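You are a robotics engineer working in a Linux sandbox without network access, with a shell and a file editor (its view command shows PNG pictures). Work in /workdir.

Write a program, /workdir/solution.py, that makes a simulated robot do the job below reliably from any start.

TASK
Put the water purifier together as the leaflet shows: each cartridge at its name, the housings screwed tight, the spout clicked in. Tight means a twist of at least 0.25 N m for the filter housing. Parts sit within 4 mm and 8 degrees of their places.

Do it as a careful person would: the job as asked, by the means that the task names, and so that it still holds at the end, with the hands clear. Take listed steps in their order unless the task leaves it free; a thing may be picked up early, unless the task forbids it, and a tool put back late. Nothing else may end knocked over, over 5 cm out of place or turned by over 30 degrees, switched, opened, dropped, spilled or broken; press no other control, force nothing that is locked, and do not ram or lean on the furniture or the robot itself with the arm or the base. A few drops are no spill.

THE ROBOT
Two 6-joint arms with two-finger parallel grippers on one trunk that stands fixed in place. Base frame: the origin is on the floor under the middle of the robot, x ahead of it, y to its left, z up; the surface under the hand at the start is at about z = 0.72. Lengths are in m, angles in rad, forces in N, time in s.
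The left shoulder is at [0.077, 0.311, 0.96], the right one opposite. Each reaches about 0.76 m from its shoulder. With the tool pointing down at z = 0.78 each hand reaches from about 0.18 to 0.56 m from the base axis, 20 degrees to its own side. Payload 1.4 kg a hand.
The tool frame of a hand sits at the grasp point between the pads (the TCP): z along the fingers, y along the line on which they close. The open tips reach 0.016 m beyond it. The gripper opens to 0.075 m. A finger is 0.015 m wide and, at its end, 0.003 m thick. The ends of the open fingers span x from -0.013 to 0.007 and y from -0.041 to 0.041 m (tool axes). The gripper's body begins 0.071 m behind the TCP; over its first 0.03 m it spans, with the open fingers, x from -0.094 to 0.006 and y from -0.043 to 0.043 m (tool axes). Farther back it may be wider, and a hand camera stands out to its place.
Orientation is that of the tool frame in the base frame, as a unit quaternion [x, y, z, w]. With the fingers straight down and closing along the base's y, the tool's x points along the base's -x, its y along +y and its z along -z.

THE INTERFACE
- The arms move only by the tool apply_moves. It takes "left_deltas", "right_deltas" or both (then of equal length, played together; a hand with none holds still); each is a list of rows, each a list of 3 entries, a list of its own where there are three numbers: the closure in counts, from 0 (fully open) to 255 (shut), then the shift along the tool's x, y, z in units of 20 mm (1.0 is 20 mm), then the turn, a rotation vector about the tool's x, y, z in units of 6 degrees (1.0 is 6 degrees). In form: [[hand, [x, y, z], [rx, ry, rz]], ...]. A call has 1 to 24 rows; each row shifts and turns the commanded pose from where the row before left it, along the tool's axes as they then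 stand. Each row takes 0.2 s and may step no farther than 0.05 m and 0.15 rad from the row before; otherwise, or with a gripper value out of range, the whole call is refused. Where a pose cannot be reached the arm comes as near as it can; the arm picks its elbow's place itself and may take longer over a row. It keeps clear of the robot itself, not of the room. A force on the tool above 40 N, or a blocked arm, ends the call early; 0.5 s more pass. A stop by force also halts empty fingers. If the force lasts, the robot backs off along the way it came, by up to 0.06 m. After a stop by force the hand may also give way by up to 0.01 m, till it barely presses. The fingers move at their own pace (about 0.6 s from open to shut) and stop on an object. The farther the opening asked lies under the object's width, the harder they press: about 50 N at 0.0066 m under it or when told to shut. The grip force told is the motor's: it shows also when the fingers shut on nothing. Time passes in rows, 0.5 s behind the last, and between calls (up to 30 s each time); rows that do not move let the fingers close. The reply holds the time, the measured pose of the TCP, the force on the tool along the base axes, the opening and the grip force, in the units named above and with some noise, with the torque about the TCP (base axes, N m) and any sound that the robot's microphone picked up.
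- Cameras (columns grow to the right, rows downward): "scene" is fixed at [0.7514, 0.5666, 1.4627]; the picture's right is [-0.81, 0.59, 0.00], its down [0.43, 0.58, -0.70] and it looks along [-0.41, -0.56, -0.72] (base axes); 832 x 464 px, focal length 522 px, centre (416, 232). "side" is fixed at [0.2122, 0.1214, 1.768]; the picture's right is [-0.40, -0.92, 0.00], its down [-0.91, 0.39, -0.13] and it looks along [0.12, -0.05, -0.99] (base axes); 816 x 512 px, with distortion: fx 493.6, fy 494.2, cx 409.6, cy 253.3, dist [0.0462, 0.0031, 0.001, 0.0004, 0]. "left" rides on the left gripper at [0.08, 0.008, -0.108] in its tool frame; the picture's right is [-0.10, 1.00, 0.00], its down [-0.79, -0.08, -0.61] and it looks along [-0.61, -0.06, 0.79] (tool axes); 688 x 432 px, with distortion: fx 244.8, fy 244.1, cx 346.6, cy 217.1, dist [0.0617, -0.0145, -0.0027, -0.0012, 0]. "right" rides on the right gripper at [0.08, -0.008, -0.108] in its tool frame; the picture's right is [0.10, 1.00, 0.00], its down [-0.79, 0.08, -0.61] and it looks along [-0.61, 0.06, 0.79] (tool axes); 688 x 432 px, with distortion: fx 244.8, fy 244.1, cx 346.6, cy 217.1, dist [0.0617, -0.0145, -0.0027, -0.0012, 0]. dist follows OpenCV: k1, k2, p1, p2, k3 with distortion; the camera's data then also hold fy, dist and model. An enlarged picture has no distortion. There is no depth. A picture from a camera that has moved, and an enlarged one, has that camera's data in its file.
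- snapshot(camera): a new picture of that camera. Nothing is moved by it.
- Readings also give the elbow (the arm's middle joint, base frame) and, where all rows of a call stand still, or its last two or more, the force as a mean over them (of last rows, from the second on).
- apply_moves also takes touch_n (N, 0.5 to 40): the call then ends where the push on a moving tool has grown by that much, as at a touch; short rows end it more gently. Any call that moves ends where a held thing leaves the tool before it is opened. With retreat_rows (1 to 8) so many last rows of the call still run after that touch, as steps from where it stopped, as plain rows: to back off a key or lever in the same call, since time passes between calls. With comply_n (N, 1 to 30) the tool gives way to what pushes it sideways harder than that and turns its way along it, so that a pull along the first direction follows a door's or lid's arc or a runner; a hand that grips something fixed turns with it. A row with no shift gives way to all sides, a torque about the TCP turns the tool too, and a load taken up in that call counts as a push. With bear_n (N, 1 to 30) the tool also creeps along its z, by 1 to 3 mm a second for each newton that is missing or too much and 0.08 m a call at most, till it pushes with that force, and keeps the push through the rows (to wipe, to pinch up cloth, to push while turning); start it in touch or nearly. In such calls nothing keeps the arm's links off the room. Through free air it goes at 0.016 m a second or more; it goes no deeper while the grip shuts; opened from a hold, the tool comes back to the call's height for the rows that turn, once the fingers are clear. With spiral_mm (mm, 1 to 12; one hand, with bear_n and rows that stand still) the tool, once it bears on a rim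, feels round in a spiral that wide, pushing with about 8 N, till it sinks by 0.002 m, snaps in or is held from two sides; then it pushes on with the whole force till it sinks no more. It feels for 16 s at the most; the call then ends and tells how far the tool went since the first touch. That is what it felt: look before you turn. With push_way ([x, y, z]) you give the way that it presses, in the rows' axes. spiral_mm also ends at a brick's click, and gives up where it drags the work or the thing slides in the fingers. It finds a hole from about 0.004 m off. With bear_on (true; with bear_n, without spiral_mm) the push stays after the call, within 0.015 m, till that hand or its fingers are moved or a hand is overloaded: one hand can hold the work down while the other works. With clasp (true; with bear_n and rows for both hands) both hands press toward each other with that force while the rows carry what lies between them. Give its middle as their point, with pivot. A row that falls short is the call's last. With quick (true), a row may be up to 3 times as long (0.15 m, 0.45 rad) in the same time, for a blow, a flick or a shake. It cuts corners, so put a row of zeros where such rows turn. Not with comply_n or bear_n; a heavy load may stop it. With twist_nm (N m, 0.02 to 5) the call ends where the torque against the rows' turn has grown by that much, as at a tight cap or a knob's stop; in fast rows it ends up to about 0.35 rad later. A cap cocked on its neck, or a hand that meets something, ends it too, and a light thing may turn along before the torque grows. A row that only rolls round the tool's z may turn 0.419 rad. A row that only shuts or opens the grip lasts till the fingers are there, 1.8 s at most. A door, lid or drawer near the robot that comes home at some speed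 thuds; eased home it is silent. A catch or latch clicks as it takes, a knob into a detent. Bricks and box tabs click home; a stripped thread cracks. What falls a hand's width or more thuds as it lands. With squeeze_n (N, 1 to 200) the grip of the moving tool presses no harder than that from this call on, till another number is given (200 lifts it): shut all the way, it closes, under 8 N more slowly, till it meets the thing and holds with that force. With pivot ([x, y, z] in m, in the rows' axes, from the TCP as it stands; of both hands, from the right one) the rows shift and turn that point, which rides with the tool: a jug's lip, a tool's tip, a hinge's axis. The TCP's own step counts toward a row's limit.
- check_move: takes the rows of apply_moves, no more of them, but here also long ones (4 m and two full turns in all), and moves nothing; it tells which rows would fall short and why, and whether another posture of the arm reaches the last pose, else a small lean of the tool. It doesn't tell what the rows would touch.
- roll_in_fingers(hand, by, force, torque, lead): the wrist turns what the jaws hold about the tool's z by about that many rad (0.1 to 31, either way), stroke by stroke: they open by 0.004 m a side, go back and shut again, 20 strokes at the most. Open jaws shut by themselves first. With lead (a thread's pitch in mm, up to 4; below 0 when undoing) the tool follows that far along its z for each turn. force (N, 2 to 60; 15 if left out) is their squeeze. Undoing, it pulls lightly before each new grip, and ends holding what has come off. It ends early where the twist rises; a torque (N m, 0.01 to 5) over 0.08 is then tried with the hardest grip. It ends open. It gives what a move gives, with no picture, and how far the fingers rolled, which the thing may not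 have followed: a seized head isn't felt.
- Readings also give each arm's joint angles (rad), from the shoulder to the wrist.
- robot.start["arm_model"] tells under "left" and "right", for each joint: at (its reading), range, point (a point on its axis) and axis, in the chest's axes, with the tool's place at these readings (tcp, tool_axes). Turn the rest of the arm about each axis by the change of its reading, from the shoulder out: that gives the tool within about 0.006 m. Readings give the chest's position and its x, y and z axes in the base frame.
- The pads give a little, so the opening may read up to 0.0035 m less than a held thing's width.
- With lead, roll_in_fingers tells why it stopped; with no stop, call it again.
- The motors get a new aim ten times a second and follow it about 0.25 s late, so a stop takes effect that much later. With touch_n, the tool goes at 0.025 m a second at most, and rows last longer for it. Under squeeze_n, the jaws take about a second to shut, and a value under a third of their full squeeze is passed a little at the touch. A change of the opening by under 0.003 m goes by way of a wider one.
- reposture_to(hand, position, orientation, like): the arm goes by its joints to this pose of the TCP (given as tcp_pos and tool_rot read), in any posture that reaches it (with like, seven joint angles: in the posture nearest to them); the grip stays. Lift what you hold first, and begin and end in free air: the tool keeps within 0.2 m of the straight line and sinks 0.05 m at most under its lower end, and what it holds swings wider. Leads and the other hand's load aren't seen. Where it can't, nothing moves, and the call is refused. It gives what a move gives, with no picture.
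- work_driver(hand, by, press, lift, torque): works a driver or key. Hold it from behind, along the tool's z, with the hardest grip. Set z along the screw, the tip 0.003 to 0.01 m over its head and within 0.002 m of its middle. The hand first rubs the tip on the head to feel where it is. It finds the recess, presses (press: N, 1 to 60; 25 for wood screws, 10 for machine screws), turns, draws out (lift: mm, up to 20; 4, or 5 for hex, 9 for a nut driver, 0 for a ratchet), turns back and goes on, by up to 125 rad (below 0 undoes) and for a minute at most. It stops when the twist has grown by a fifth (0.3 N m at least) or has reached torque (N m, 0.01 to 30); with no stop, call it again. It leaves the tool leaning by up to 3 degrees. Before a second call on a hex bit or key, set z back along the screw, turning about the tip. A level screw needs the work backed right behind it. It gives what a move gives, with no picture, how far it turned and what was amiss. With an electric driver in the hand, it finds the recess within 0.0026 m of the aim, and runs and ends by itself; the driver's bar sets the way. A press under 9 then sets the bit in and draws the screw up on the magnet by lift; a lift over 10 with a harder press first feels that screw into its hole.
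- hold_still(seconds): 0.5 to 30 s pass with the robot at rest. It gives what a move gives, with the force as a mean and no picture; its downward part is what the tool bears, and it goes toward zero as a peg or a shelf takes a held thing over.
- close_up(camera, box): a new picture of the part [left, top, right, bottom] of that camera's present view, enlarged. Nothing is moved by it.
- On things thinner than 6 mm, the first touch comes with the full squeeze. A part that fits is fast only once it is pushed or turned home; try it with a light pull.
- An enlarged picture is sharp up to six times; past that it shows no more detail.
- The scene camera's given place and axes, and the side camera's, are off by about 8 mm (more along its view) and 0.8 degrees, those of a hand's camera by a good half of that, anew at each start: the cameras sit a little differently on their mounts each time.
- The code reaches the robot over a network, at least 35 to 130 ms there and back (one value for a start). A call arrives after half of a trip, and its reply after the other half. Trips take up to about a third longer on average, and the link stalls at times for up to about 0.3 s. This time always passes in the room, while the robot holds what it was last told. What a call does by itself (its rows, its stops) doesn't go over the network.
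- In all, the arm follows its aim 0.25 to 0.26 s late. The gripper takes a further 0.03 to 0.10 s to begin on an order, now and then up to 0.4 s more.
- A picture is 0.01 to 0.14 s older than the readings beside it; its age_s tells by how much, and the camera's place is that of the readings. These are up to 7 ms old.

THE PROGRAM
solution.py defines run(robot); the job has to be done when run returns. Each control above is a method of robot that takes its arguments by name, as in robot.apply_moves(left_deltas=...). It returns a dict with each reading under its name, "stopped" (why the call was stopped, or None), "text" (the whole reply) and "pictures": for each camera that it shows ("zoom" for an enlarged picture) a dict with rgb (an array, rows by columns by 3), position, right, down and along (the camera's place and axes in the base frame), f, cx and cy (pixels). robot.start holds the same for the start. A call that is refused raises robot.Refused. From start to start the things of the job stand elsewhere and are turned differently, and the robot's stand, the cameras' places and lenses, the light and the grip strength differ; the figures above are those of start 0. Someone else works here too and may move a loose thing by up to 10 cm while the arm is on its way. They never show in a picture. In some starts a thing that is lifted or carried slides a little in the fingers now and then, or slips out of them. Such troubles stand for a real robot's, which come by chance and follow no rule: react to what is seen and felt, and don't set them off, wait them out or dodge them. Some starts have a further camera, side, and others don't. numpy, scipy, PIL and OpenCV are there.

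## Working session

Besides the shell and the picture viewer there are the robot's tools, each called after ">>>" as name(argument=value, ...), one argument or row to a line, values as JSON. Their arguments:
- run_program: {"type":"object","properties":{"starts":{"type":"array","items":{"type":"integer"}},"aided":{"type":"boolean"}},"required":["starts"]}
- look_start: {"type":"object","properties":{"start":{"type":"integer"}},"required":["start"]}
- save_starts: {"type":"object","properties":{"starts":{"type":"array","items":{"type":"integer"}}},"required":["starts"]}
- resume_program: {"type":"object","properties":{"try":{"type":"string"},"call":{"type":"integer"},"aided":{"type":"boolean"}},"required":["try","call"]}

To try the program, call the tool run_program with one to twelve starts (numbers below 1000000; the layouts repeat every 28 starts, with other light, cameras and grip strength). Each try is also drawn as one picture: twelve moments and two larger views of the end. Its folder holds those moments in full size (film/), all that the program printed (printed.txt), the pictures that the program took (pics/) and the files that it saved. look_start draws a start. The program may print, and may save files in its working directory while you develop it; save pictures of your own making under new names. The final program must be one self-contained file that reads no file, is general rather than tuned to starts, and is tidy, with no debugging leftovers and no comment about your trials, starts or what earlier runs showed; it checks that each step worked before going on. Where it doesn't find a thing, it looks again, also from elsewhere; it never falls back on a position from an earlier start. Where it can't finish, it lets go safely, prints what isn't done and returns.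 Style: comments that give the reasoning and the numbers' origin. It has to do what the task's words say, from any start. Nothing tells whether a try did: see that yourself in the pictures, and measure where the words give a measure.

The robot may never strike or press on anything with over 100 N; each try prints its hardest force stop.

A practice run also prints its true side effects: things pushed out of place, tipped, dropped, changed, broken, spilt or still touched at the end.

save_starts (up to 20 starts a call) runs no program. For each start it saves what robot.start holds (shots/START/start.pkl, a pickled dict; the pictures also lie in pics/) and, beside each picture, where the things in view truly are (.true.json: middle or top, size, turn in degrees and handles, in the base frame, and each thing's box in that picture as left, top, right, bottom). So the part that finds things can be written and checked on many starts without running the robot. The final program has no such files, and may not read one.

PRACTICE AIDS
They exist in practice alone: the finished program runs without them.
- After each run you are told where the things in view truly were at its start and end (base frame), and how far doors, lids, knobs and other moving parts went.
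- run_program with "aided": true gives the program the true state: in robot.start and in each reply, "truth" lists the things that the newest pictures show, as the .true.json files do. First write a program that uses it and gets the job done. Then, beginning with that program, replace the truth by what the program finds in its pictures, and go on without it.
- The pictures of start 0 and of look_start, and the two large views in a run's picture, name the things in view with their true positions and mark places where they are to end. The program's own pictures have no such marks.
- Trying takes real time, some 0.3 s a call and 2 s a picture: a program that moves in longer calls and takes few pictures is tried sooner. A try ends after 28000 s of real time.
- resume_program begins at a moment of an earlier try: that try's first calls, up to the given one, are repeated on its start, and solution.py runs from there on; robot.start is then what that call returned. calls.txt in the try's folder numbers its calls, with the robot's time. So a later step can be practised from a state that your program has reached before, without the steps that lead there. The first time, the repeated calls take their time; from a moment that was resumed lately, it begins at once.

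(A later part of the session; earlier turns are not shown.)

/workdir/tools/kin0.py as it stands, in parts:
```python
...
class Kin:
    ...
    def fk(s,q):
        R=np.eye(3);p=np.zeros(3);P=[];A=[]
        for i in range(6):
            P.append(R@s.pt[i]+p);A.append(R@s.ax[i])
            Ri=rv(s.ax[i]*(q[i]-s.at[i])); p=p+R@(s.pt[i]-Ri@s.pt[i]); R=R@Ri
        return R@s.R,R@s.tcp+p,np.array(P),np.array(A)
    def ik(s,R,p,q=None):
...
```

>>> run_program(
  starts=[7,35,63],
  aided=true,
)

```text
start 7: the program ran to its end; ended at 69 s after 74 calls; force stops 0; side effects: none; picture: runs/005_start7/film.png
truly, at the start (base frame, m): purifier base middle [0.405, -0.059, 0.745], turned -93.0 degrees; seal ring middle [0.287, 0.155, 0.738], turned -90.0 degrees; sediment cartridge middle [0.344, 0.377, 0.77], turned -95.0 degrees; end plug middle [0.251, -0.056, 0.733], turned -115.0 degrees; seal ring middle [0.375, 0.156, 0.738], turned -90.0 degrees; carbon cartridge middle [0.502, 0.309, 0.778], turned 40.0 degrees; end plug middle [0.208, 0.014, 0.732], turned 129.0 degrees; seal ring middle [0.465, 0.156, 0.738], turned -90.0 degrees; mineral cartridge middle [0.221, 0.074, 0.738], turned 82.0 degrees; end plug middle [0.383, 0.254, 0.741], turned 70.0 degrees; filter housing middle [0.269, -0.331, 0.794], turned -134.0 degrees; filter housing middle [0.392, -0.302, 0.794], turned 141.0 degrees; filter housing middle [0.5, -0.372, 0.794], turned 89.0 degrees; purifier spout middle [0.297, -0.447, 0.834], turned -84.0 degrees; cartridge board middle [0.375, 0.22, 0.731], turned -90.0 degrees; housing board middle [0.389, -0.387, 0.736], turned -84.0 degrees
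truly, at the end (base frame, m): purifier base middle [0.405, -0.059, 0.745], turned -93.0 degrees; seal ring middle [0.287, 0.155, 0.738], turned -90.0 degrees; sediment cartridge middle [0.344, 0.377, 0.77], turned -95.0 degrees; end plug middle [0.251, -0.056, 0.733], turned -115.0 degrees; seal ring middle [0.375, 0.156, 0.738], turned -90.0 degrees; carbon cartridge middle [0.502, 0.309, 0.778], turned 40.0 degrees; end plug middle [0.208, 0.014, 0.732], turned 129.0 degrees; seal ring middle [0.465, 0.156, 0.738], turned -90.0 degrees; mineral cartridge middle [0.221, 0.074, 0.738], turned 82.0 degrees; end plug middle [0.383, 0.254, 0.741], turned 70.0 degrees; filter housing middle [0.269, -0.331, 0.794], turned -134.0 degrees; filter housing middle [0.392, -0.302, 0.794], turned 141.0 degrees; filter housing middle [0.5, -0.372, 0.794], turned 89.0 degrees; purifier spout middle [0.297, -0.447, 0.834], turned -84.0 degrees; cartridge board middle [0.375, 0.22, 0.731], turned -90.0 degrees; water purifier leaflet middle [0.656, -0.012, 0.853], turned -84.0 degrees
951 -11.7   ] deg [  8.4908  -9.7648 -42.2584] F [-4.5, -2.6, -1.1] open 0.075
37 right cmd [ 0.3678 -0.085   0.98  ] err mm [-32.1871  22.8951 -25.    ] deg [  8.4541  -9.6511 -41.8029] F [-0.5, -1.5, -1.6] open 0.075
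38 right cmd [ 0.28 -0.39  1.  ] err mm [-141.2  210.3  -60.8] deg [  9.06    -9.6407 -30.3161] F [2.6, 0.6, 1.4] open 0.075
39 left cmd [0.3455 0.0029 0.98  ] err mm [-3.9189 28.5052  2.2   ] deg [-1.8796 -1.1938  3.5369] F [-5.5, 6.0, -3.6] open 0.0749
41 left cmd [ 0.3735 -0.0263  0.9   ] err mm [-10.9466  36.8703   5.4   ] deg [0.2539 0.8886 3.6856] F [-5.0, 5.0, -1.4] open 0.0749
44 left cmd [ 0.3911 -0.0445  0.85  ] err mm [-9.764  36.4985  6.2   ] deg [0.209  0.7831 3.6857] F [-4.5, 4.8, -0.4] open 0.0749
47 left cmd [ 0.3599 -0.0541  0.9   ] err mm [  2.7329  25.8454 -12.5   ] deg [-0.6863  0.0368  2.7025] F [5.8, -5.9, 1.5] open 0.0749
49 left cmd [ 0.3673 -0.0843  0.9   ] err mm [  1.8943  28.292  -13.3   ] deg [-0.3527  0.3717  2.6106] F [5.9, -6.2, 0.5] open 0.0749
51 left cmd [ 0.4019 -0.0137  0.9   ] err mm [ -7.9436  35.1098 -11.5   ] deg [1.2417 1.664  4.5756] F [6.4, -5.4, 1.6] open 0.0749
53 left cmd [ 0.4318 -0.0223  0.9   ] err mm [ -8.1707  37.941  -13.3   ] deg [1.1676 1.7499 4.5484] F [5.6, -4.3, -0.1] open 0.0749
55 left cmd [ 0.4109 -0.0651  0.88  ] err mm [16.7331 67.2049 20.5   ] deg [-19.5018  -3.9056 -62.3277] F [-5.3, 4.9, -0.9] open 0.0749
58 left cmd [0.3246 0.0247 0.9   ] err mm [141.1341 103.2019 -24.6   ] deg [-16.2654  -2.107  -60.6709] F [4.0, -0.6, 1.0] open 0.0749
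61 left cmd [ 0.3214 -0.0662  0.9   ] err mm [ 57.5947 152.5291 -10.    ] deg [-18.5143  -0.0556 -62.2889] F [4.3, -2.0, -0.1] open 0.0749
63 left cmd [0.4155 0.0242 0.9   ] err mm [50.2531 33.2588  2.1   ] deg [-11.6555 -25.1004 -58.0613] F [-6.9, 2.5, -1.9] open 0.0749
65 left cmd [0.2323 0.1207 0.95  ] err mm [207.9614 131.632  -89.6   ] deg [-10.1138 -14.8364 -57.5739] F [4.3, 0.6, 0.0] open 0.0749
67 left cmd [ 0.429 -0.084  0.9  ] err mm [-57.5793  50.5524  -5.8   ] deg [-12.0514 -19.6688 -59.4886] F [-3.9, 4.7, -0.5] open 0.0749
69 left cmd [0.3181 0.0314 0.9   ] err mm [ 98.686   92.5882 -58.1   ] deg [ -9.1195 -15.5832 -57.8754] F [3.5, -2.4, -0.4] open 0.0749
71 left cmd [ 0.3735 -0.0263  0.9   ] err mm [ 22.8534  66.7703 -28.9   ] deg [-11.4626 -19.5204 -59.5863] F [-2.5, 2.3, -0.9] open 0.0749
74 left cmd [ 0.3735 -0.0263  0.98  ] err mm [ 12.6534  83.3703 -40.1   ] deg [-11.4223 -20.0462 -59.0729] F [-1.1, -1.6, -1.2] open 0.0749

start 35: the program ran to its end; ended at 69 s after 74 calls; force stops 0; side effects: none; picture: runs/005_start35/film.png
truly, at the start (base frame, m): purifier base middle [0.405, -0.059, 0.745], turned -94.0 degrees; seal ring middle [0.287, 0.155, 0.738], turned -90.0 degrees; sediment cartridge middle [0.345, 0.377, 0.77], turned -95.0 degrees; end plug middle [0.251, -0.056, 0.733], turned -115.0 degrees; seal ring middle [0.375, 0.156, 0.738], turned -90.0 degrees; carbon cartridge middle [0.502, 0.309, 0.778], turned 40.0 degrees; end plug middle [0.208, 0.014, 0.732], turned 129.0 degrees; seal ring middle [0.465, 0.156, 0.738], turned -90.0 degrees; mineral cartridge middle [0.221, 0.074, 0.738], turned 82.0 degrees; end plug middle [0.383, 0.254, 0.741], turned 70.0 degrees; filter housing middle [0.269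, -0.331, 0.794], turned -134.0 degrees; filter housing middle [0.392, -0.302, 0.794], turned 141.0 degrees; filter housing middle [0.5, -0.373, 0.794], turned 89.0 degrees; purifier spout middle [0.297, -0.448, 0.834], turned -84.0 degrees; housing board middle [0.389, -0.387, 0.736], turned -84.0 degrees; cartridge board middle [0.375, 0.22, 0.731], turned -90.0 degrees
truly, at the end (base frame, m): purifier base middle [0.405, -0.059, 0.745], turned -94.0 degrees; seal ring middle [0.287, 0.155, 0.738], turned -90.0 degrees; sediment cartridge middle [0.345, 0.377, 0.77], turned -95.0 degrees; end plug middle [0.251, -0.056, 0.733], turned -115.0 degrees; seal ring middle [0.375, 0.156, 0.738], turned -90.0 degrees; carbon cartridge middle [0.502, 0.309, 0.778], turned 40.0 degrees; end plug middle [0.208, 0.014, 0.732], turned 129.0 degrees; seal ring middle [0.465, 0.156, 0.738], turned -90.0 degrees; mineral cartridge middle [0.221, 0.074, 0.738], turned 82.0 degrees; end plug middle [0.383, 0.254, 0.741], turned 70.0 degrees; filter housing middle [0.269, -0.331, 0.794], turned -134.0 degrees; filter housing middle [0.392, -0.302, 0.794], turned 141.0 degrees; filter housing middle [0.5, -0.373, 0.794], turned 89.0 degrees; purifier spout middle [0.297, -0.448, 0.834], turned -84.0 degrees; cartridge board middle [0.375, 0.22, 0.731], turned -90.0 degrees; water purifier leaflet middle [0.656, -0.012, 0.853], turned -84.0 degrees
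5   ] deg [  8.3453  -9.6901 -42.4916] F [-4.1, -2.7, -0.9] open 0.075
37 right cmd [ 0.3678 -0.085   0.98  ] err mm [-30.3871  22.7951 -24.2   ] deg [  8.1631  -9.5017 -42.2695] F [-0.1, -0.4, -0.8] open 0.075
38 right cmd [ 0.28 -0.39  1.  ] err mm [-140.2  207.5  -58.3] deg [  8.7173  -9.5309 -30.6849] F [2.3, -0.4, 0.8] open 0.075
39 left cmd [0.3455 0.0029 0.98  ] err mm [-4.7189 21.6052 -0.8   ] deg [-1.8333 -1.0875  3.3234] F [-5.2, 4.4, -3.1] open 0.0749
41 left cmd [ 0.3735 -0.0263  0.9   ] err mm [-11.7466  29.9703   4.6   ] deg [-0.2422  0.6016  3.4305] F [-2.8, 1.6, -0.3] open 0.0749
44 left cmd [ 0.3911 -0.0445  0.85  ] err mm [-12.664   31.5985   7.7   ] deg [0.1933 1.0388 3.3237] F [-6.0, 4.0, -1.1] open 0.0749
47 left cmd [ 0.3599 -0.0541  0.9   ] err mm [  0.5329  21.4454 -12.9   ] deg [-0.6746  0.2658  2.3553] F [5.4, -6.2, 0.7] open 0.0749
49 left cmd [ 0.3673 -0.0843  0.9   ] err mm [ -1.1057  24.492  -11.6   ] deg [-0.2002  0.6576  2.2483] F [1.0, -1.1, -1.5] open 0.0749
51 left cmd [ 0.4019 -0.0137  0.9   ] err mm [ -8.3436  31.1098 -11.9   ] deg [1.2257 2.1509 3.7668] F [7.4, -6.2, 0.4] open 0.0749
53 left cmd [ 0.4318 -0.0223  0.9   ] err mm [ -7.9707  32.741  -12.9   ] deg [1.1159 1.8524 3.7805] F [3.3, -2.6, 0.8] open 0.0749
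55 left cmd [ 0.4109 -0.0651  0.88  ] err mm [17.2331 63.8049 24.8   ] deg [-20.2758  -3.8138 -65.1926] F [-7.0, 6.9, -1.5] open 0.0749
58 left cmd [0.3246 0.0247 0.9   ] err mm [150.8341  98.5019 -18.7   ] deg [-16.7608  -3.3494 -64.1702] F [-6.1, 0.7, -0.7] open 0.0749
61 left cmd [ 0.3214 -0.0662  0.9   ] err mm [ 63.7947 151.4291  -7.1   ] deg [-19.4383  -0.3664 -65.3263] F [4.5, -1.5, -0.1] open 0.0749
63 left cmd [0.4155 0.0242 0.9   ] err mm [46.9531 31.7588  2.    ] deg [-12.9269 -24.6492 -61.2436] F [-9.2, 4.1, -2.8] open 0.0749
65 left cmd [0.2323 0.1207 0.95  ] err mm [224.8614 114.532  -89.9   ] deg [ -9.5443 -14.7427 -61.3189] F [3.4, 1.5, -0.4] open 0.0749
67 left cmd [ 0.429 -0.084  0.9  ] err mm [-59.1793  40.3524 -10.9   ] deg [-11.513  -18.9773 -62.9159] F [-3.7, 5.4, -0.9] open 0.0749
69 left cmd [0.3181 0.0314 0.9   ] err mm [104.886   81.9882 -61.5   ] deg [ -8.9233 -15.0969 -61.1723] F [4.6, -1.8, 0.0] open 0.0749
71 left cmd [ 0.3735 -0.0263  0.9   ] err mm [ 25.0534  54.6703 -30.9   ] deg [-11.1437 -18.7319 -63.0091] F [-2.5, 1.7, -0.6] open 0.0749
74 left cmd [ 0.3735 -0.0263  0.98  ] err mm [ 14.5534  70.1703 -43.2   ] deg [-11.0507 -19.1405 -62.573 ] F [-0.5, -0.8, -0.9] open 0.0749

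start 63: the program ran to its end; ended at 67 s after 74 calls; force stops 0; side effects: none; picture: runs/005_start63/film.png
truly, at the start (base frame, m): purifier base middle [0.405, -0.059, 0.745], turned -93.0 degrees; seal ring middle [0.287, 0.155, 0.738], turned -90.0 degrees; sediment cartridge middle [0.344, 0.377, 0.77], turned -95.0 degrees; end plug middle [0.251, -0.056, 0.733], turned -115.0 degrees; seal ring middle [0.375, 0.156, 0.738], turned -90.0 degrees; carbon cartridge middle [0.502, 0.309, 0.778], turned 40.0 degrees; end plug middle [0.208, 0.014, 0.732], turned 129.0 degrees; seal ring middle [0.465, 0.156, 0.738], turned -90.0 degrees; mineral cartridge middle [0.221, 0.074, 0.738], turned 82.0 degrees; end plug middle [0.383, 0.254, 0.741], turned 70.0 degrees; filter housing middle [0.269, -0.331, 0.794], turned -134.0 degrees; filter housing middle [0.392, -0.302, 0.794], turned 141.0 degrees; filter housing middle [0.5, -0.372, 0.794], turned 89.0 degrees; purifier spout middle [0.297, -0.447, 0.834], turned -84.0 degrees; cartridge board middle [0.375, 0.22, 0.731], turned -90.0 degrees; housing board middle [0.389, -0.387, 0.736], turned -84.0 degrees
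truly, at the end (base frame, m): purifier base middle [0.405, -0.059, 0.745], turned -93.0 degrees; seal ring middle [0.287, 0.155, 0.738], turned -90.0 degrees; sediment cartridge middle [0.344, 0.377, 0.77], turned -95.0 degrees; end plug middle [0.251, -0.056, 0.733], turned -115.0 degrees; seal ring middle [0.375, 0.156, 0.738], turned -90.0 degrees; carbon cartridge middle [0.502, 0.309, 0.778], turned 40.0 degrees; end plug middle [0.208, 0.014, 0.732], turned 129.0 degrees; seal ring middle [0.465, 0.156, 0.738], turned -90.0 degrees; mineral cartridge middle [0.221, 0.074, 0.738], turned 82.0 degrees; end plug middle [0.383, 0.254, 0.741], turned 70.0 degrees; filter housing middle [0.269, -0.331, 0.794], turned -134.0 degrees; filter housing middle [0.392, -0.302, 0.794], turned 141.0 degrees; filter housing middle [0.5, -0.372, 0.794], turned 89.0 degrees; purifier spout middle [0.297, -0.447, 0.834], turned -84.0 degrees; cartridge board middle [0.375, 0.22, 0.731], turned -90.0 degrees; water purifier leaflet middle [0.656, -0.012, 0.853], turned -84.0 degrees
err mm [-30.0871  26.2951  -9.1   ] deg [  8.9736 -10.1135 -42.2498] F [-4.8, -3.8, -0.5] open 0.0752
37 right cmd [ 0.3678 -0.085   0.98  ] err mm [-34.4871  23.7951 -20.9   ] deg [  9.0838 -10.0761 -41.9045] F [0.4, -1.2, -0.7] open 0.0752
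38 right cmd [ 0.28 -0.39  1.  ] err mm [-144.6  212.4  -60.2] deg [  9.4107  -9.5269 -30.0911] F [2.0, -1.2, 2.0] open 0.0752
39 left cmd [0.3455 0.0029 0.98  ] err mm [-3.0189 28.3052  1.6   ] deg [-1.7282 -1.1326  3.6853] F [-4.7, 5.5, -2.6] open 0.075
41 left cmd [ 0.3735 -0.0263  0.9   ] err mm [-9.1466 36.0703  4.3   ] deg [0.209  0.7831 3.6857] F [-4.1, 3.7, -0.7] open 0.075
44 left cmd [ 0.3911 -0.0445  0.85  ] err mm [-7.964  35.6985  4.7   ] deg [0.404  0.9486 3.8339] F [-5.8, 5.1, -0.6] open 0.075
47 left cmd [ 0.3599 -0.0541  0.9   ] err mm [  2.8329  26.3454 -15.1   ] deg [-0.4514  0.1389  2.7025] F [5.6, -5.0, 0.1] open 0.075
49 left cmd [ 0.3673 -0.0843  0.9   ] err mm [  2.1943  29.992  -14.4   ] deg [0.0524 0.6152 2.7554] F [4.7, -5.0, -0.3] open 0.075
51 left cmd [ 0.4019 -0.0137  0.9   ] err mm [ -7.4436  36.2098 -12.7   ] deg [1.3983 1.8316 4.4138] F [7.0, -5.8, 1.1] open 0.075
53 left cmd [ 0.4318 -0.0223  0.9   ] err mm [ -7.2707  38.941  -13.7   ] deg [1.4245 1.7525 4.1922] F [3.7, -4.6, 0.4] open 0.075
55 left cmd [ 0.4109 -0.0651  0.88  ] err mm [16.0331 69.1049 20.5   ] deg [-19.4566  -3.5568 -62.1156] F [-4.8, 6.6, -2.1] open 0.075
58 left cmd [0.3246 0.0247 0.9   ] err mm [143.0341 103.6019 -23.    ] deg [-16.0868  -2.3373 -60.7964] F [1.6, -0.3, 0.1] open 0.075
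61 left cmd [ 0.3214 -0.0662  0.9   ] err mm [ 56.6947 152.4291  -8.4   ] deg [-18.5918   0.1096 -62.1989] F [3.9, -2.4, 1.3] open 0.075
63 left cmd [0.4155 0.0242 0.9   ] err mm [48.1531 36.0588  1.9   ] deg [-11.4533 -24.0243 -58.2409] F [-8.6, 3.2, -2.6] open 0.075
65 left cmd [0.2323 0.1207 0.95  ] err mm [214.0614 132.532  -90.6   ] deg [ -9.7675 -15.0643 -57.8311] F [4.3, 1.4, 0.7] open 0.075
67 left cmd [ 0.429 -0.084  0.9  ] err mm [-55.0793  51.3524  -8.4   ] deg [-11.8491 -19.4994 -59.5053] F [-4.0, 5.9, -1.7] open 0.075
69 left cmd [0.3181 0.0314 0.9   ] err mm [ 99.586   91.2882 -59.9   ] deg [ -9.1126 -15.5716 -57.7851] F [4.2, -2.3, -1.5] open 0.075
71 left cmd [ 0.3735 -0.0263  0.9   ] err mm [ 24.0534  65.8703 -30.4   ] deg [-11.4705 -19.5338 -59.5162] F [-2.2, 3.3, -1.3] open 0.075
74 left cmd [ 0.3735 -0.0263  0.98  ] err mm [ 13.3534  83.8703 -42.4   ] deg [-11.4217 -20.0451 -58.9113] F [-1.8, 0.3, 0.0] open 0.075
```

```bash
ls /workdir/runs
```

```text
002_start0
004_start0
005_start35
005_start63
005_start7
```

```bash
cd /workdir; cat runs/005_start7/printed.txt | head -20; ls runs/005_start7; ls -la --time-style=full-iso runs/005_start*/calls.txt runs/005_start*/pics/000_left.png; python3 - <<'E'
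import pickle
L=pickle.load(open('runs/005_start7/log.pkl','rb'))
for l in L[1:22]:
    if l['name']=='apply_moves':
        r=l['res']; print(l['n'],[x for x in r['text'].split('\n') if not x.startswith(('left_','right_','chest'))], r['right_joint angles'])
E
```

```text
1 left cmd [0.28 0.39 1.  ] err mm [ 1.6  1.6 -3.6] deg [ 1.3749 -0.5729  1.9478] F [-3.1, -1.3, -1.5] open 0.0749
2 right cmd [ 0.3346 -0.1082  0.98  ] err mm [ 0.373  -2.3409  1.    ] deg [ 0.1659 -0.9091 -1.3291] F [-5.2, -2.9, -3.5] open 0.075
4 right cmd [ 0.3678 -0.085   0.9   ] err mm [ 1.0129 -1.0049 10.2   ] deg [ 0.2003 -1.0186 -0.9668] F [0.4, 0.7, 1.1] open 0.075
7 right cmd [ 0.3885 -0.0705  0.85  ] err mm [-5.8121 -5.5824  4.1   ] deg [-0.7186  0.3746 -0.8572] F [-3.8, -2.0, 0.0] open 0.075
10 right cmd [ 0.3932 -0.1028  0.9   ] err mm [ 4.7974  2.1334 -9.1   ] deg [-0.3637 -0.2787 -0.9445] F [5.6, 3.4, -0.8] open 0.075
12 right cmd [ 0.4241 -0.1002  0.9   ] err mm [ 2.6618  0.4616 -8.7   ] deg [-0.6682  0.0183 -1.0128] F [4.1, 2.8, -0.9] open 0.075
14 right cmd [ 0.3598 -0.055   0.9   ] err mm [-0.8839 -2.0066 -8.9   ] deg [-1.4279  1.44    1.0506] F [4.8, 3.8, -0.4] open 0.075
16 right cmd [ 0.3729 -0.0269  0.9   ] err mm [-1.6379 -2.0336 -9.8   ] deg [-1.43    1.3376  1.014 ] F [5.2, 3.7, 0.7] open 0.075
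18 right cmd [ 0.4119 -0.0542  0.88  ] err mm [-20.5412  15.0512  14.3   ] deg [ -0.5628 -13.334  -42.7487] F [-8.4, -5.8, -1.8] open 0.075
21 right cmd [ 0.3098 -0.1255  0.9   ] err mm [-47.3372 100.576  -20.4   ] deg [ -2.9687 -10.6042 -41.1177] F [2.2, 4.9, 0.2] open 0.075
24 right cmd [ 0.3992 -0.1427  0.9   ] err mm [-79.4734  43.3041  -0.9   ] deg [ -2.6477 -11.1823 -43.3131] F [2.8, 1.5, -0.4] open 0.075
26 right cmd [ 0.3244 -0.0357  0.9   ] err mm [10.4973 49.6674 -3.1   ] deg [ 12.0371  -8.4296 -40.5759] F [-5.5, -7.4, -1.9] open 0.075
28 right cmd [ 0.2007 -0.2017  0.95  ] err mm [-72.9217 163.6987 -55.5   ] deg [  4.2552  -7.7045 -39.0444] F [0.7, 3.0, 0.1] open 0.075
30 right cmd [ 0.4334 -0.0392  0.9   ] err mm [-12.7703 -30.2181   3.4   ] deg [  8.3019  -9.9472 -42.258 ] F [-6.6, -3.5, -1.8] open 0.075
32 right cmd [ 0.3022 -0.1308  0.9   ] err mm [-44.0039  82.8083 -31.6   ] deg [  6.3289  -6.8475 -40.5964] F [2.9, 3.7, -0.5] open 0.075
34 right cmd [ 0.3678 -0.085   0.9   ] err mm [-24.9871  26.3951 -11.7   ] deg [  8.4908  -9.7648 -42.2584] F [-4.5, -2.6, -1.1] open 0.075
37 right cmd [ 0.3678 -0.085   0.98  ] err mm [-32.1871  22.8951 -25.    ] deg [  8.4541  -9.6511 -41.8029] F [-0.5, -1.5, -1.6] open 0.075
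38 right cmd [ 0.28 -0.39  1.  ] err mm [-141.2  210.3  -60.8] deg [  9.06    -9.6407 -30.3161] F [2.6, 0.6, 1.4] open 0.075
39 left cmd [0.3455 0.0029 0.98  ] err mm [-3.9189 28.5052  2.2   ] deg [-1.8796 -1.1938  3.5369] F [-5.5, 6.0, -3.6] open 0.0749
41 left cmd [ 0.3735 -0.0263  0.9   ] err mm [-10.9466  36.8703   5.4   ] deg [0.2539 0.8886 3.6856] F [-5.0, 5.0, -1.4] open 0.0749
calls.txt
film
film.png
log.pkl
pics
printed.txt
solution.py
-rw-r--r-- 1 agent agent   1488 1970-01-01 00:00:00.000000000 +0000 runs/005_start35/calls.txt
-rw-r--r-- 1 agent agent 392083 1970-01-01 00:00:00.000000000 +0000 runs/005_start35/pics/000_left.png
-rw-r--r-- 1 agent agent   1488 1970-01-01 00:00:00.000000000 +0000 runs/005_start63/calls.txt
-rw-r--r-- 1 agent agent 390268 1970-01-01 00:00:00.000000000 +0000 runs/005_start63/pics/000_left.png
-rw-r--r-- 1 agent agent   1488 1970-01-01 00:00:00.000000000 +0000 runs/005_start7/calls.txt
-rw-r--r-- 1 agent agent 405660 1970-01-01 00:00:00.000000000 +0000 runs/005_start7/pics/000_left.png
1 ['time_s: 2.1', "left joints allow a turn about the tool's z of: [1.745, -2.618]"] [0.478, 0.155, 0.0, 1.623, 1.353, 1.581, 0.464]
2 ['time_s: 4.0', "right joints allow a turn about the tool's z of: [2.094, -2.094]"] [0.604, 0.4, 0.0, 1.335, 1.391, 1.578, 0.017]
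4 ['time_s: 5.7', "right joints allow a turn about the tool's z of: [2.094, -2.094]"] [0.607, 0.585, 0.0, 1.344, 1.199, 1.578, 0.014]
7 ['time_s: 7.3', "right joints allow a turn about the tool's z of: [2.094, -2.094]"] [0.607, 0.728, 0.0, 1.339, 1.089, 1.578, 0.014]
10 ['time_s: 9.4', "right joints allow a turn about the tool's z of: [2.793, -1.222]"] [0.607, 0.635, 0.0, 1.339, 1.168, 1.578, -0.684]
12 ['time_s: 11.5', "right joints allow a turn about the tool's z of: [3.491, -0.524]"] [0.606, 0.635, 0.0, 1.339, 1.175, 1.58, -1.381]
14 ['time_s: 15.5', "right joints allow a turn about the tool's z of: [1.222, -2.793]"] [0.613, 0.641, 0.0, 1.335, 1.199, 1.576, 0.682]
16 ['time_s: 17.6', "right joints allow a turn about the tool's z of: [0.524, -3.491]"] [0.614, 0.639, 0.0, 1.337, 1.197, 1.576, 1.382]
18 ['time_s: 19.6', 'right hand out of reach, approached as far as the arm can: row 6 (row 6: joint 4 at its end (1 is at the shoulder); short by 0.004 m and 0.122 rad)', "right joints allow a turn about the tool's z of: [1.222, 0.0]"] [0.581, 0.941, 0.0, 0.826, 1.511, 1.529, 0.73]
21 ['time_s: 21.8', "right joints allow a turn about the tool's z of: [0.873, -3.316]"] [1.07, 0.284, 0.0, 1.911, 0.824, 2.077, 1.133]
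```

```bash
cd /workdir; cat > tools/mos.py <<'E'
import sys,cv2,numpy as np
def mosaic(ims,out,cols=2,labels=None,w=None):
    ims=[cv2.imread(i) if isinstance(i,str) else i for i in ims]
    h0,w0=ims[0].shape[:2]
    if w: h0,w0=int(h0*w/w0),w
    ims=[cv2.resize(i,(w0,h0),interpolation=cv2.INTER_AREA) for i in ims]
    if labels:
        for i,l in zip(ims,labels): cv2.putText(i,str(l),(4,16),0,0.55,(0,0,0),3); cv2.putText(i,str(l),(4,16),0,0.55,(0,255,255),1)
    while len(ims)%cols: ims.append(np.zeros_like(ims[0]))
    cv2.imwrite(out,np.vstack([np.hstack(ims[i:i+cols]) for i in range(0,len(ims),cols)]))
if __name__=='__main__':
    fs=sys.argv[3:]; c=int(sys.argv[2])
    mosaic(fs,sys.argv[1],c,[f.split('/')[-1] for f in fs],w=min(688,1800//c))
E
P=runs/005_start7/pics; python3 tools/mos.py view/a.png 2 $P/003_right.png $P/005_right.png $P/006_zoom.png $P/008_right.png $P/009_zoom.png $P/013_right.png
```

```text
[ WARN:0@0.050] global loadsave.cpp:275 findDecoder imread_('runs/005_start7/pics/005_right.png'): can't open/read file: check file path/integrity
[ WARN:0@0.050] global loadsave.cpp:275 findDecoder imread_('runs/005_start7/pics/006_zoom.png'): can't open/read file: check file path/integrity
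[ WARN:0@0.050] global loadsave.cpp:275 findDecoder imread_('runs/005_start7/pics/008_right.png'): can't open/read file: check file path/integrity
[ WARN:0@0.050] global loadsave.cpp:275 findDecoder imread_('runs/005_start7/pics/009_zoom.png'): can't open/read file: check file path/integrity
[ WARN:0@0.050] global loadsave.cpp:275 findDecoder imread_('runs/005_start7/pics/013_right.png'): can't open/read file: check file path/integrity
Traceback (most recent call last):
  File "/workdir/tools/mos.py", line 13, in <module>
    mosaic(fs,sys.argv[1],c,[f.split('/')[-1] for f in fs],w=min(688,1800//c))
    ~~~~~~^^^^^^^^^^^^^^^^^^^^^^^^^^^^^^^^^^^^^^^^^^^^^^^^^^^^^^^^^^^^^^^^^^^^
  File "/workdir/tools/mos.py", line 6, in mosaic
    ims=[cv2.resize(i,(w0,h0),interpolation=cv2.INTER_AREA) for i in ims]
         ~~~~~~~~~~^^^^^^^^^^^^^^^^^^^^^^^^^^^^^^^^^^^^^^^^
cv2.error: OpenCV(4.12.0) /io/opencv/modules/imgproc/src/resize.cpp:4208: error: (-215:Assertion failed) !ssize.empty() in function 'resize'
```

View /workdir/view/a.png

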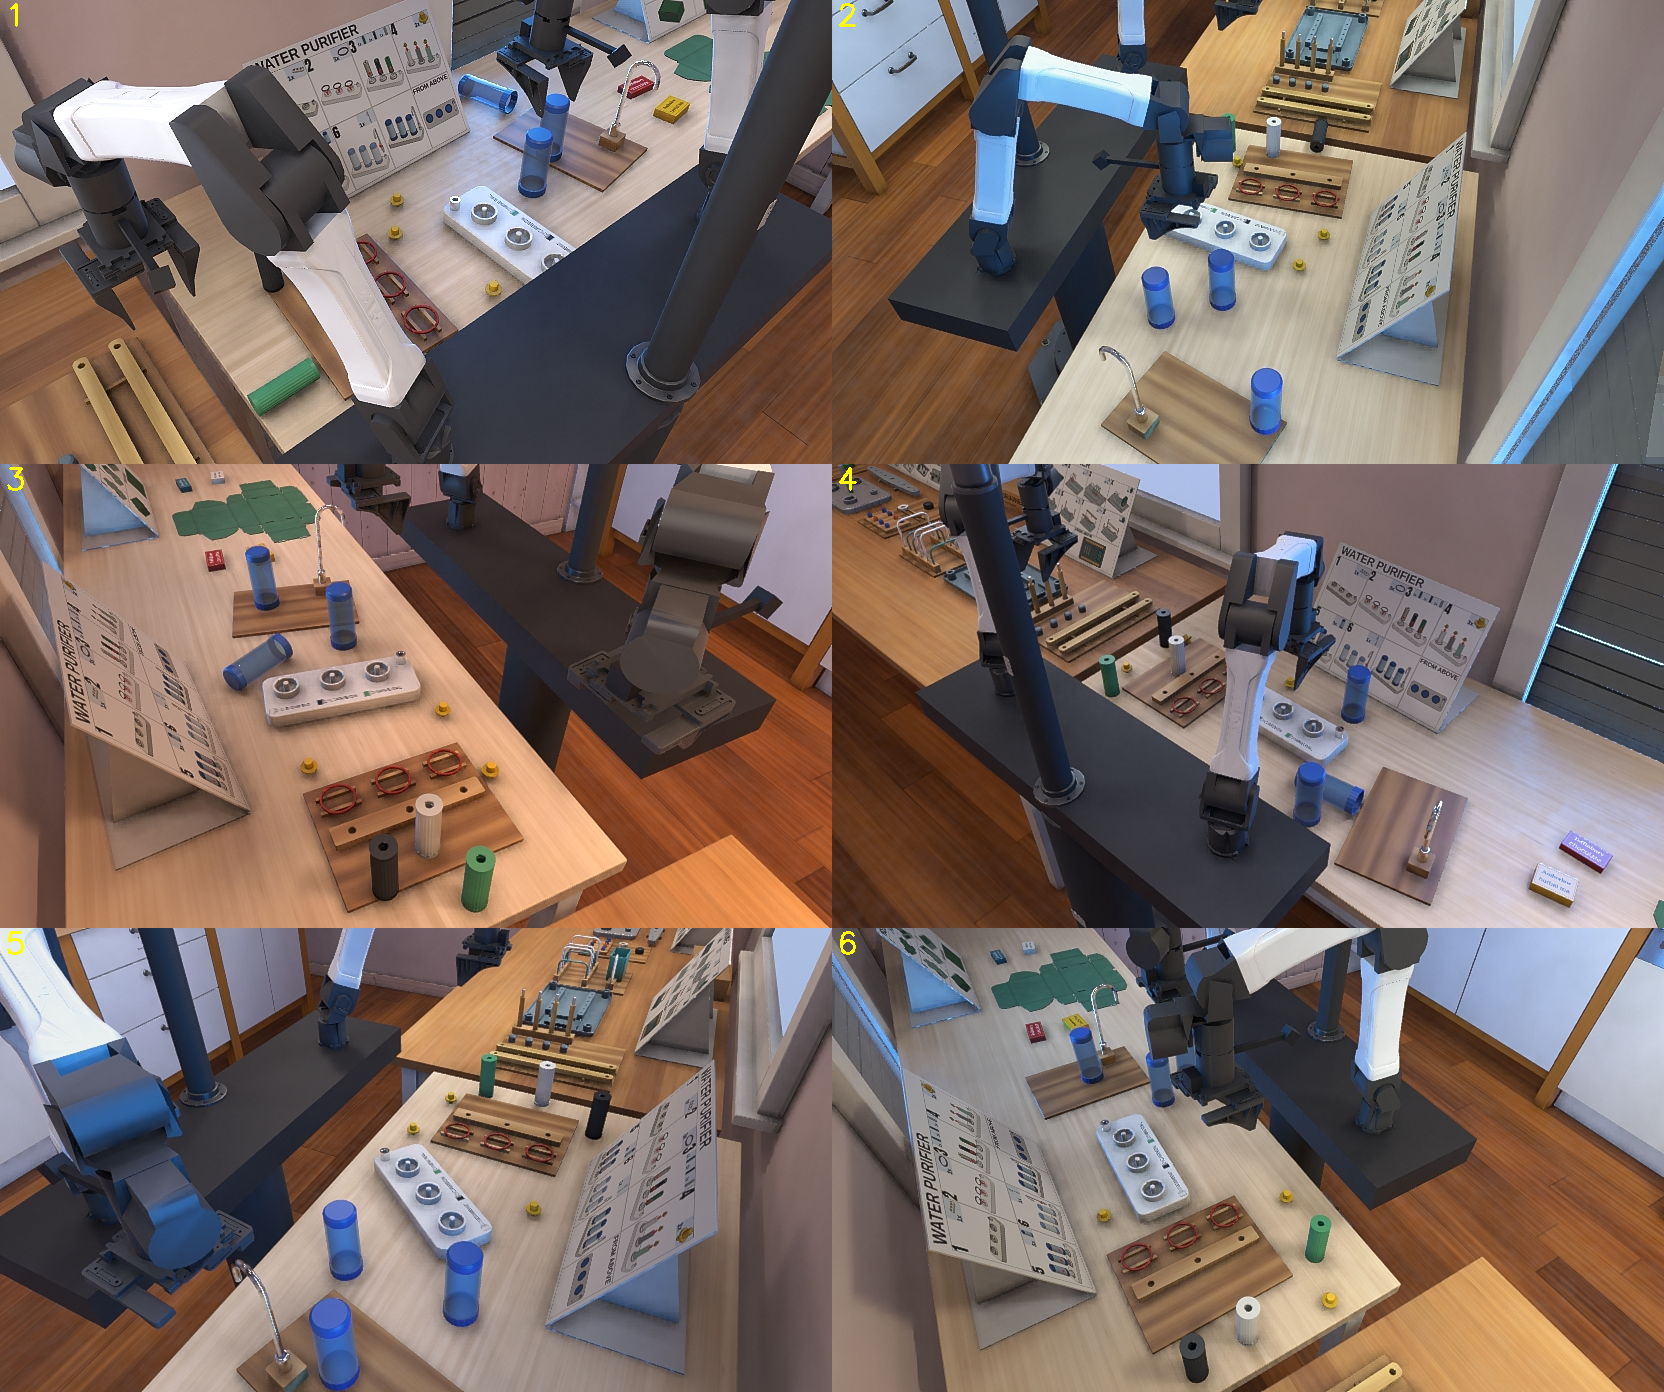

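```bash
cd /workdir; ls runs/005_start7/pics | tr '\n' ' '; P=runs/005_start7/pics; python3 tools/mos.py view/a.png 2 $(ls $P/*.png | grep -v 000_ | head -6)
```

```text
000_left.json 000_left.png 000_right.json 000_right.png 000_scene.json 000_scene.png 000_side.json 000_side.png 003_right.json 003_right.png 006_right.json 006_right.png 007_zoom.json 007_zoom.png 009_right.json 009_right.png 010_zoom.json 010_zoom.png 012_right.json 012_right.png 015_right.json 015_right.png 017_right.json 017_right.png 020_right.json 020_right.png 022_right.json 022_right.png 023_zoom.json 023_zoom.png 025_right.json 025_right.png 026_zoom.json 026_zoom.png 029_right.json 029_right.png 031_right.json 031_right.png 033_right.json 033_right.png 036_right.json 036_right.png 038_right.json 038_right.png 040_right.json 040_right.png 041_zoom.json 041_zoom.png 046_left.json 046_left.png 048_left.json 048_left.png 049_zoom.json 049_zoom.png 052_left.json 052_left.png 053_zoom.json 053_zoom.png 055_left.json 055_left.png 057_left.json 057_left.png 060_left.json 060_left.png 062_left.json 062_left.png 064_left.json 064_left.png 065_zoom.json 065_zoom.png 068_left.json 068_left.png 069_zoom.json 069_zoom.png 071_left.json 071_left.png 073_left.json 073_left.png 076_left.json 076_left.png 078_left.json 078_left.png 080_left.json 080_left.png 083_left.json 083_left.png 084_zoom.json 084_zoom.png 
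```

View /workdir/view/a.png

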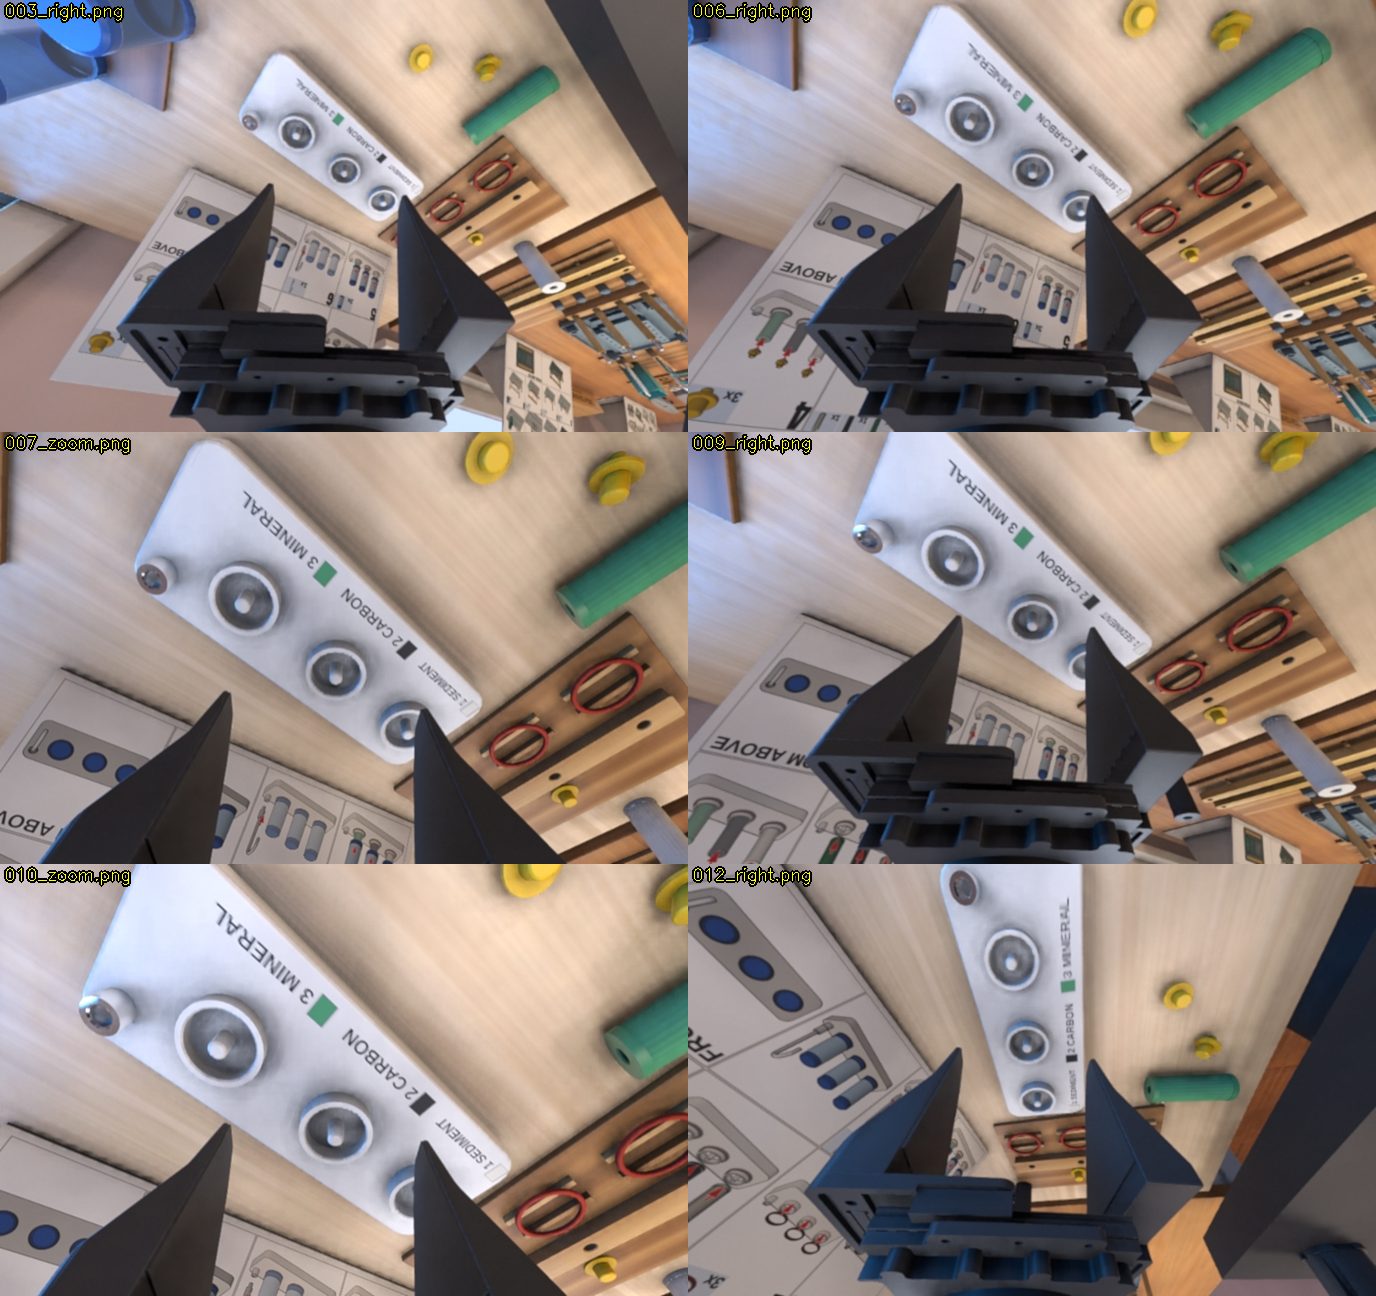

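```bash
cd /workdir; python3 - <<'E'
import sys; sys.path.insert(0,'tools')
from kin0 import *
import pickle
np.set_printoptions(precision=3,suppress=True,linewidth=170)
for s in (7,35,63):
    L=pickle.load(open(f'runs/005_start{s}/log.pkl','rb'))
    k=Kin(L[0]['res']['arm_model']['right'],np.array(L[0]['res']['chest position']))
    qp=k.at
    for l in L[2:17]:
        if l['name']=='apply_moves':
            r=l['res']; q=np.array(r['right_joint angles'])[[0,1,3,4,5,6]]
            qc,e=k.ik(*l['cmd']['right'],q)
            R,p,_,_=k.fk(q)
            print(l['n'],'move',qc-qp,'err',q-qc,'fk-read',(p-r['right_tcp_pos'])*1e3); qp=q
E
cat runs/005_start7/pics/003_right.json; python3 - <<'E'
import pickle
L=pickle.load(open('/workdir/runs/005_start7/log.pkl','rb'))
print(L[3]['res'].keys()); print(L[3]['res']['truth'][:2]); print(L[2]['res'].keys())
E
```

```text
2 move [ 0.132  0.264 -0.306  0.053 -0.01  -0.464] err [-0.006 -0.019  0.018 -0.015  0.007  0.017] fk-read [ 0.244 -0.041  0.519]
4 move [ 0.006  0.204  0.02  -0.208 -0.007 -0.017] err [-0.003 -0.019 -0.011  0.016  0.007  0.014] fk-read [ 0.005 -0.176 -0.505]
7 move [ 0.003  0.167 -0.034 -0.12  -0.007 -0.014] err [-0.003 -0.024  0.029  0.01   0.007  0.014] fk-read [-0.192 -0.56  -0.367]
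10 move [ 0.    -0.123  0.014  0.094 -0.007 -0.714] err [-0.     0.03  -0.014 -0.015  0.007  0.016] fk-read [-0.067  0.136  0.793]
12 move [-0.001 -0.026  0.008  0.018 -0.007 -0.716] err [-0.     0.026 -0.008 -0.011  0.009  0.019] fk-read [ 0.128 -0.436  0.647]
14 move [ 0.006 -0.03   0.014  0.008 -0.009  2.081] err [ 0.001  0.036 -0.018  0.016  0.005 -0.018] fk-read [0.198 0.3   0.061]
16 move [-0.    -0.033  0.013 -0.014 -0.005  0.717] err [ 0.001  0.031 -0.011  0.012  0.005 -0.017] fk-read [-0.128  0.084  0.296]
2 move [ 0.231  0.049 -0.177  0.141 -0.011 -0.367] err [-0.005 -0.026  0.026 -0.017  0.005  0.014] fk-read [-0.112  0.272 -0.259]
4 move [ 0.005  0.211  0.013 -0.206 -0.005 -0.014] err [-0.002 -0.025 -0.004  0.021  0.005  0.014] fk-read [-0.014  0.046  0.154]
7 move [ 0.002  0.173 -0.041 -0.124 -0.005 -0.014] err [-0.    -0.021  0.034  0.009  0.005  0.016] fk-read [0.179 0.221 0.034]
10 move [-0.002 -0.126  0.009  0.095 -0.005 -0.717] err [-0.     0.025 -0.004 -0.018  0.007  0.019] fk-read [0.073 0.314 0.321]
12 move [-0.001 -0.021 -0.002  0.02  -0.007 -0.718] err [ 0.001  0.021  0.002 -0.017  0.007  0.016] fk-read [ 0.134 -0.113  0.572]
14 move [ 0.005 -0.025  0.004  0.015 -0.007  2.084] err [ 0.004  0.03  -0.014  0.017  0.005 -0.016] fk-read [ 0.249  0.101 -0.404]
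16 move [-0.003 -0.026  0.008 -0.015 -0.005  0.715] err [ 0.     0.026 -0.008  0.017  0.005 -0.018] fk-read [-0.696  0.334 -0.011]
2 move [ 0.136  0.265 -0.239 -0.017 -0.01  -0.46 ] err [-0.009 -0.022  0.018  0.016  0.007  0.013] fk-read [ 0.592 -0.051  0.411]
4 move [ 0.009  0.207  0.021 -0.239 -0.007 -0.013] err [-0.007 -0.018 -0.014  0.016  0.007  0.008] fk-read [0.089 0.367 0.325]
7 move [ 0.007  0.166 -0.031 -0.12  -0.007 -0.008] err [-0.007 -0.018  0.017  0.019  0.007  0.008] fk-read [ 0.327  0.174 -0.128]
10 move [ 0.005 -0.129  0.026  0.086 -0.007 -0.708] err [-0.003  0.024 -0.012 -0.018  0.007  0.015] fk-read [ 0.201  0.178 -0.017]
12 move [ 0.002 -0.02   0.006  0.02  -0.007 -0.714] err [-0.002  0.02  -0.006 -0.015  0.007  0.014] fk-read [ 0.162  0.099 -0.126]
14 move [ 0.008 -0.024  0.012  0.013 -0.007  2.086] err [ 0.004  0.026 -0.008  0.012  0.005 -0.016] fk-read [-0.388  0.424 -0.031]
16 move [-0.003 -0.022  0.002 -0.01  -0.005  0.715] err [ 0.003  0.022 -0.002  0.01   0.005 -0.011] fk-read [-0.267  0.28  -0.203]
{"position": [0.2711, -0.1614, 1.0878], "right": [-0.6325, 0.7745, -0.0095], "down": [0.6023, 0.4995, 0.6227], "along": [0.487, 0.3881, -0.7825], "f": 244.8, "cx": 346.6, "cy": 217.1, "fy": 244.1, "dist": [0.0617, -0.0145, -0.0027, -0.0012, 0], "model": "radial", "age_s": 0.032}dict_keys(['stopped', 'text', 'taken', 'truth'])
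[{'name': 'purifier base', 'centre': [0.405, -0.059, 0.745], 'size': [0.28, 0.11, 0.05], 'yaw': -93.0, 'tilt': 0, 'foot_top_z': [0.72, 0.77]}, {'name': 'seal ring', 'centre': [0.287, 0.155, 0.738], 'size': [0.055, 0.055, 0.005], 'yaw': -90.0, 'tilt': 0, 'foot_top_z': [0.736, 0.741]}]
dict_keys(['stopped', 'text', 'time_s', 'left_tcp_pos', 'left_tool_rot', 'left_wrist_force', 'left_mean force', 'left_torque', 'left_opening', 'left_finger_force', 'left_joint angles', 'left_elbow', 'right_tcp_pos', 'right_tool_rot', 'right_wrist_force', 'right_mean force', 'right_torque', 'right_opening', 'right_finger_force', 'right_joint angles', 'right_elbow', "right joints allow a turn about the tool's z of", 'chest position', 'chest axes', 'truth'])
```

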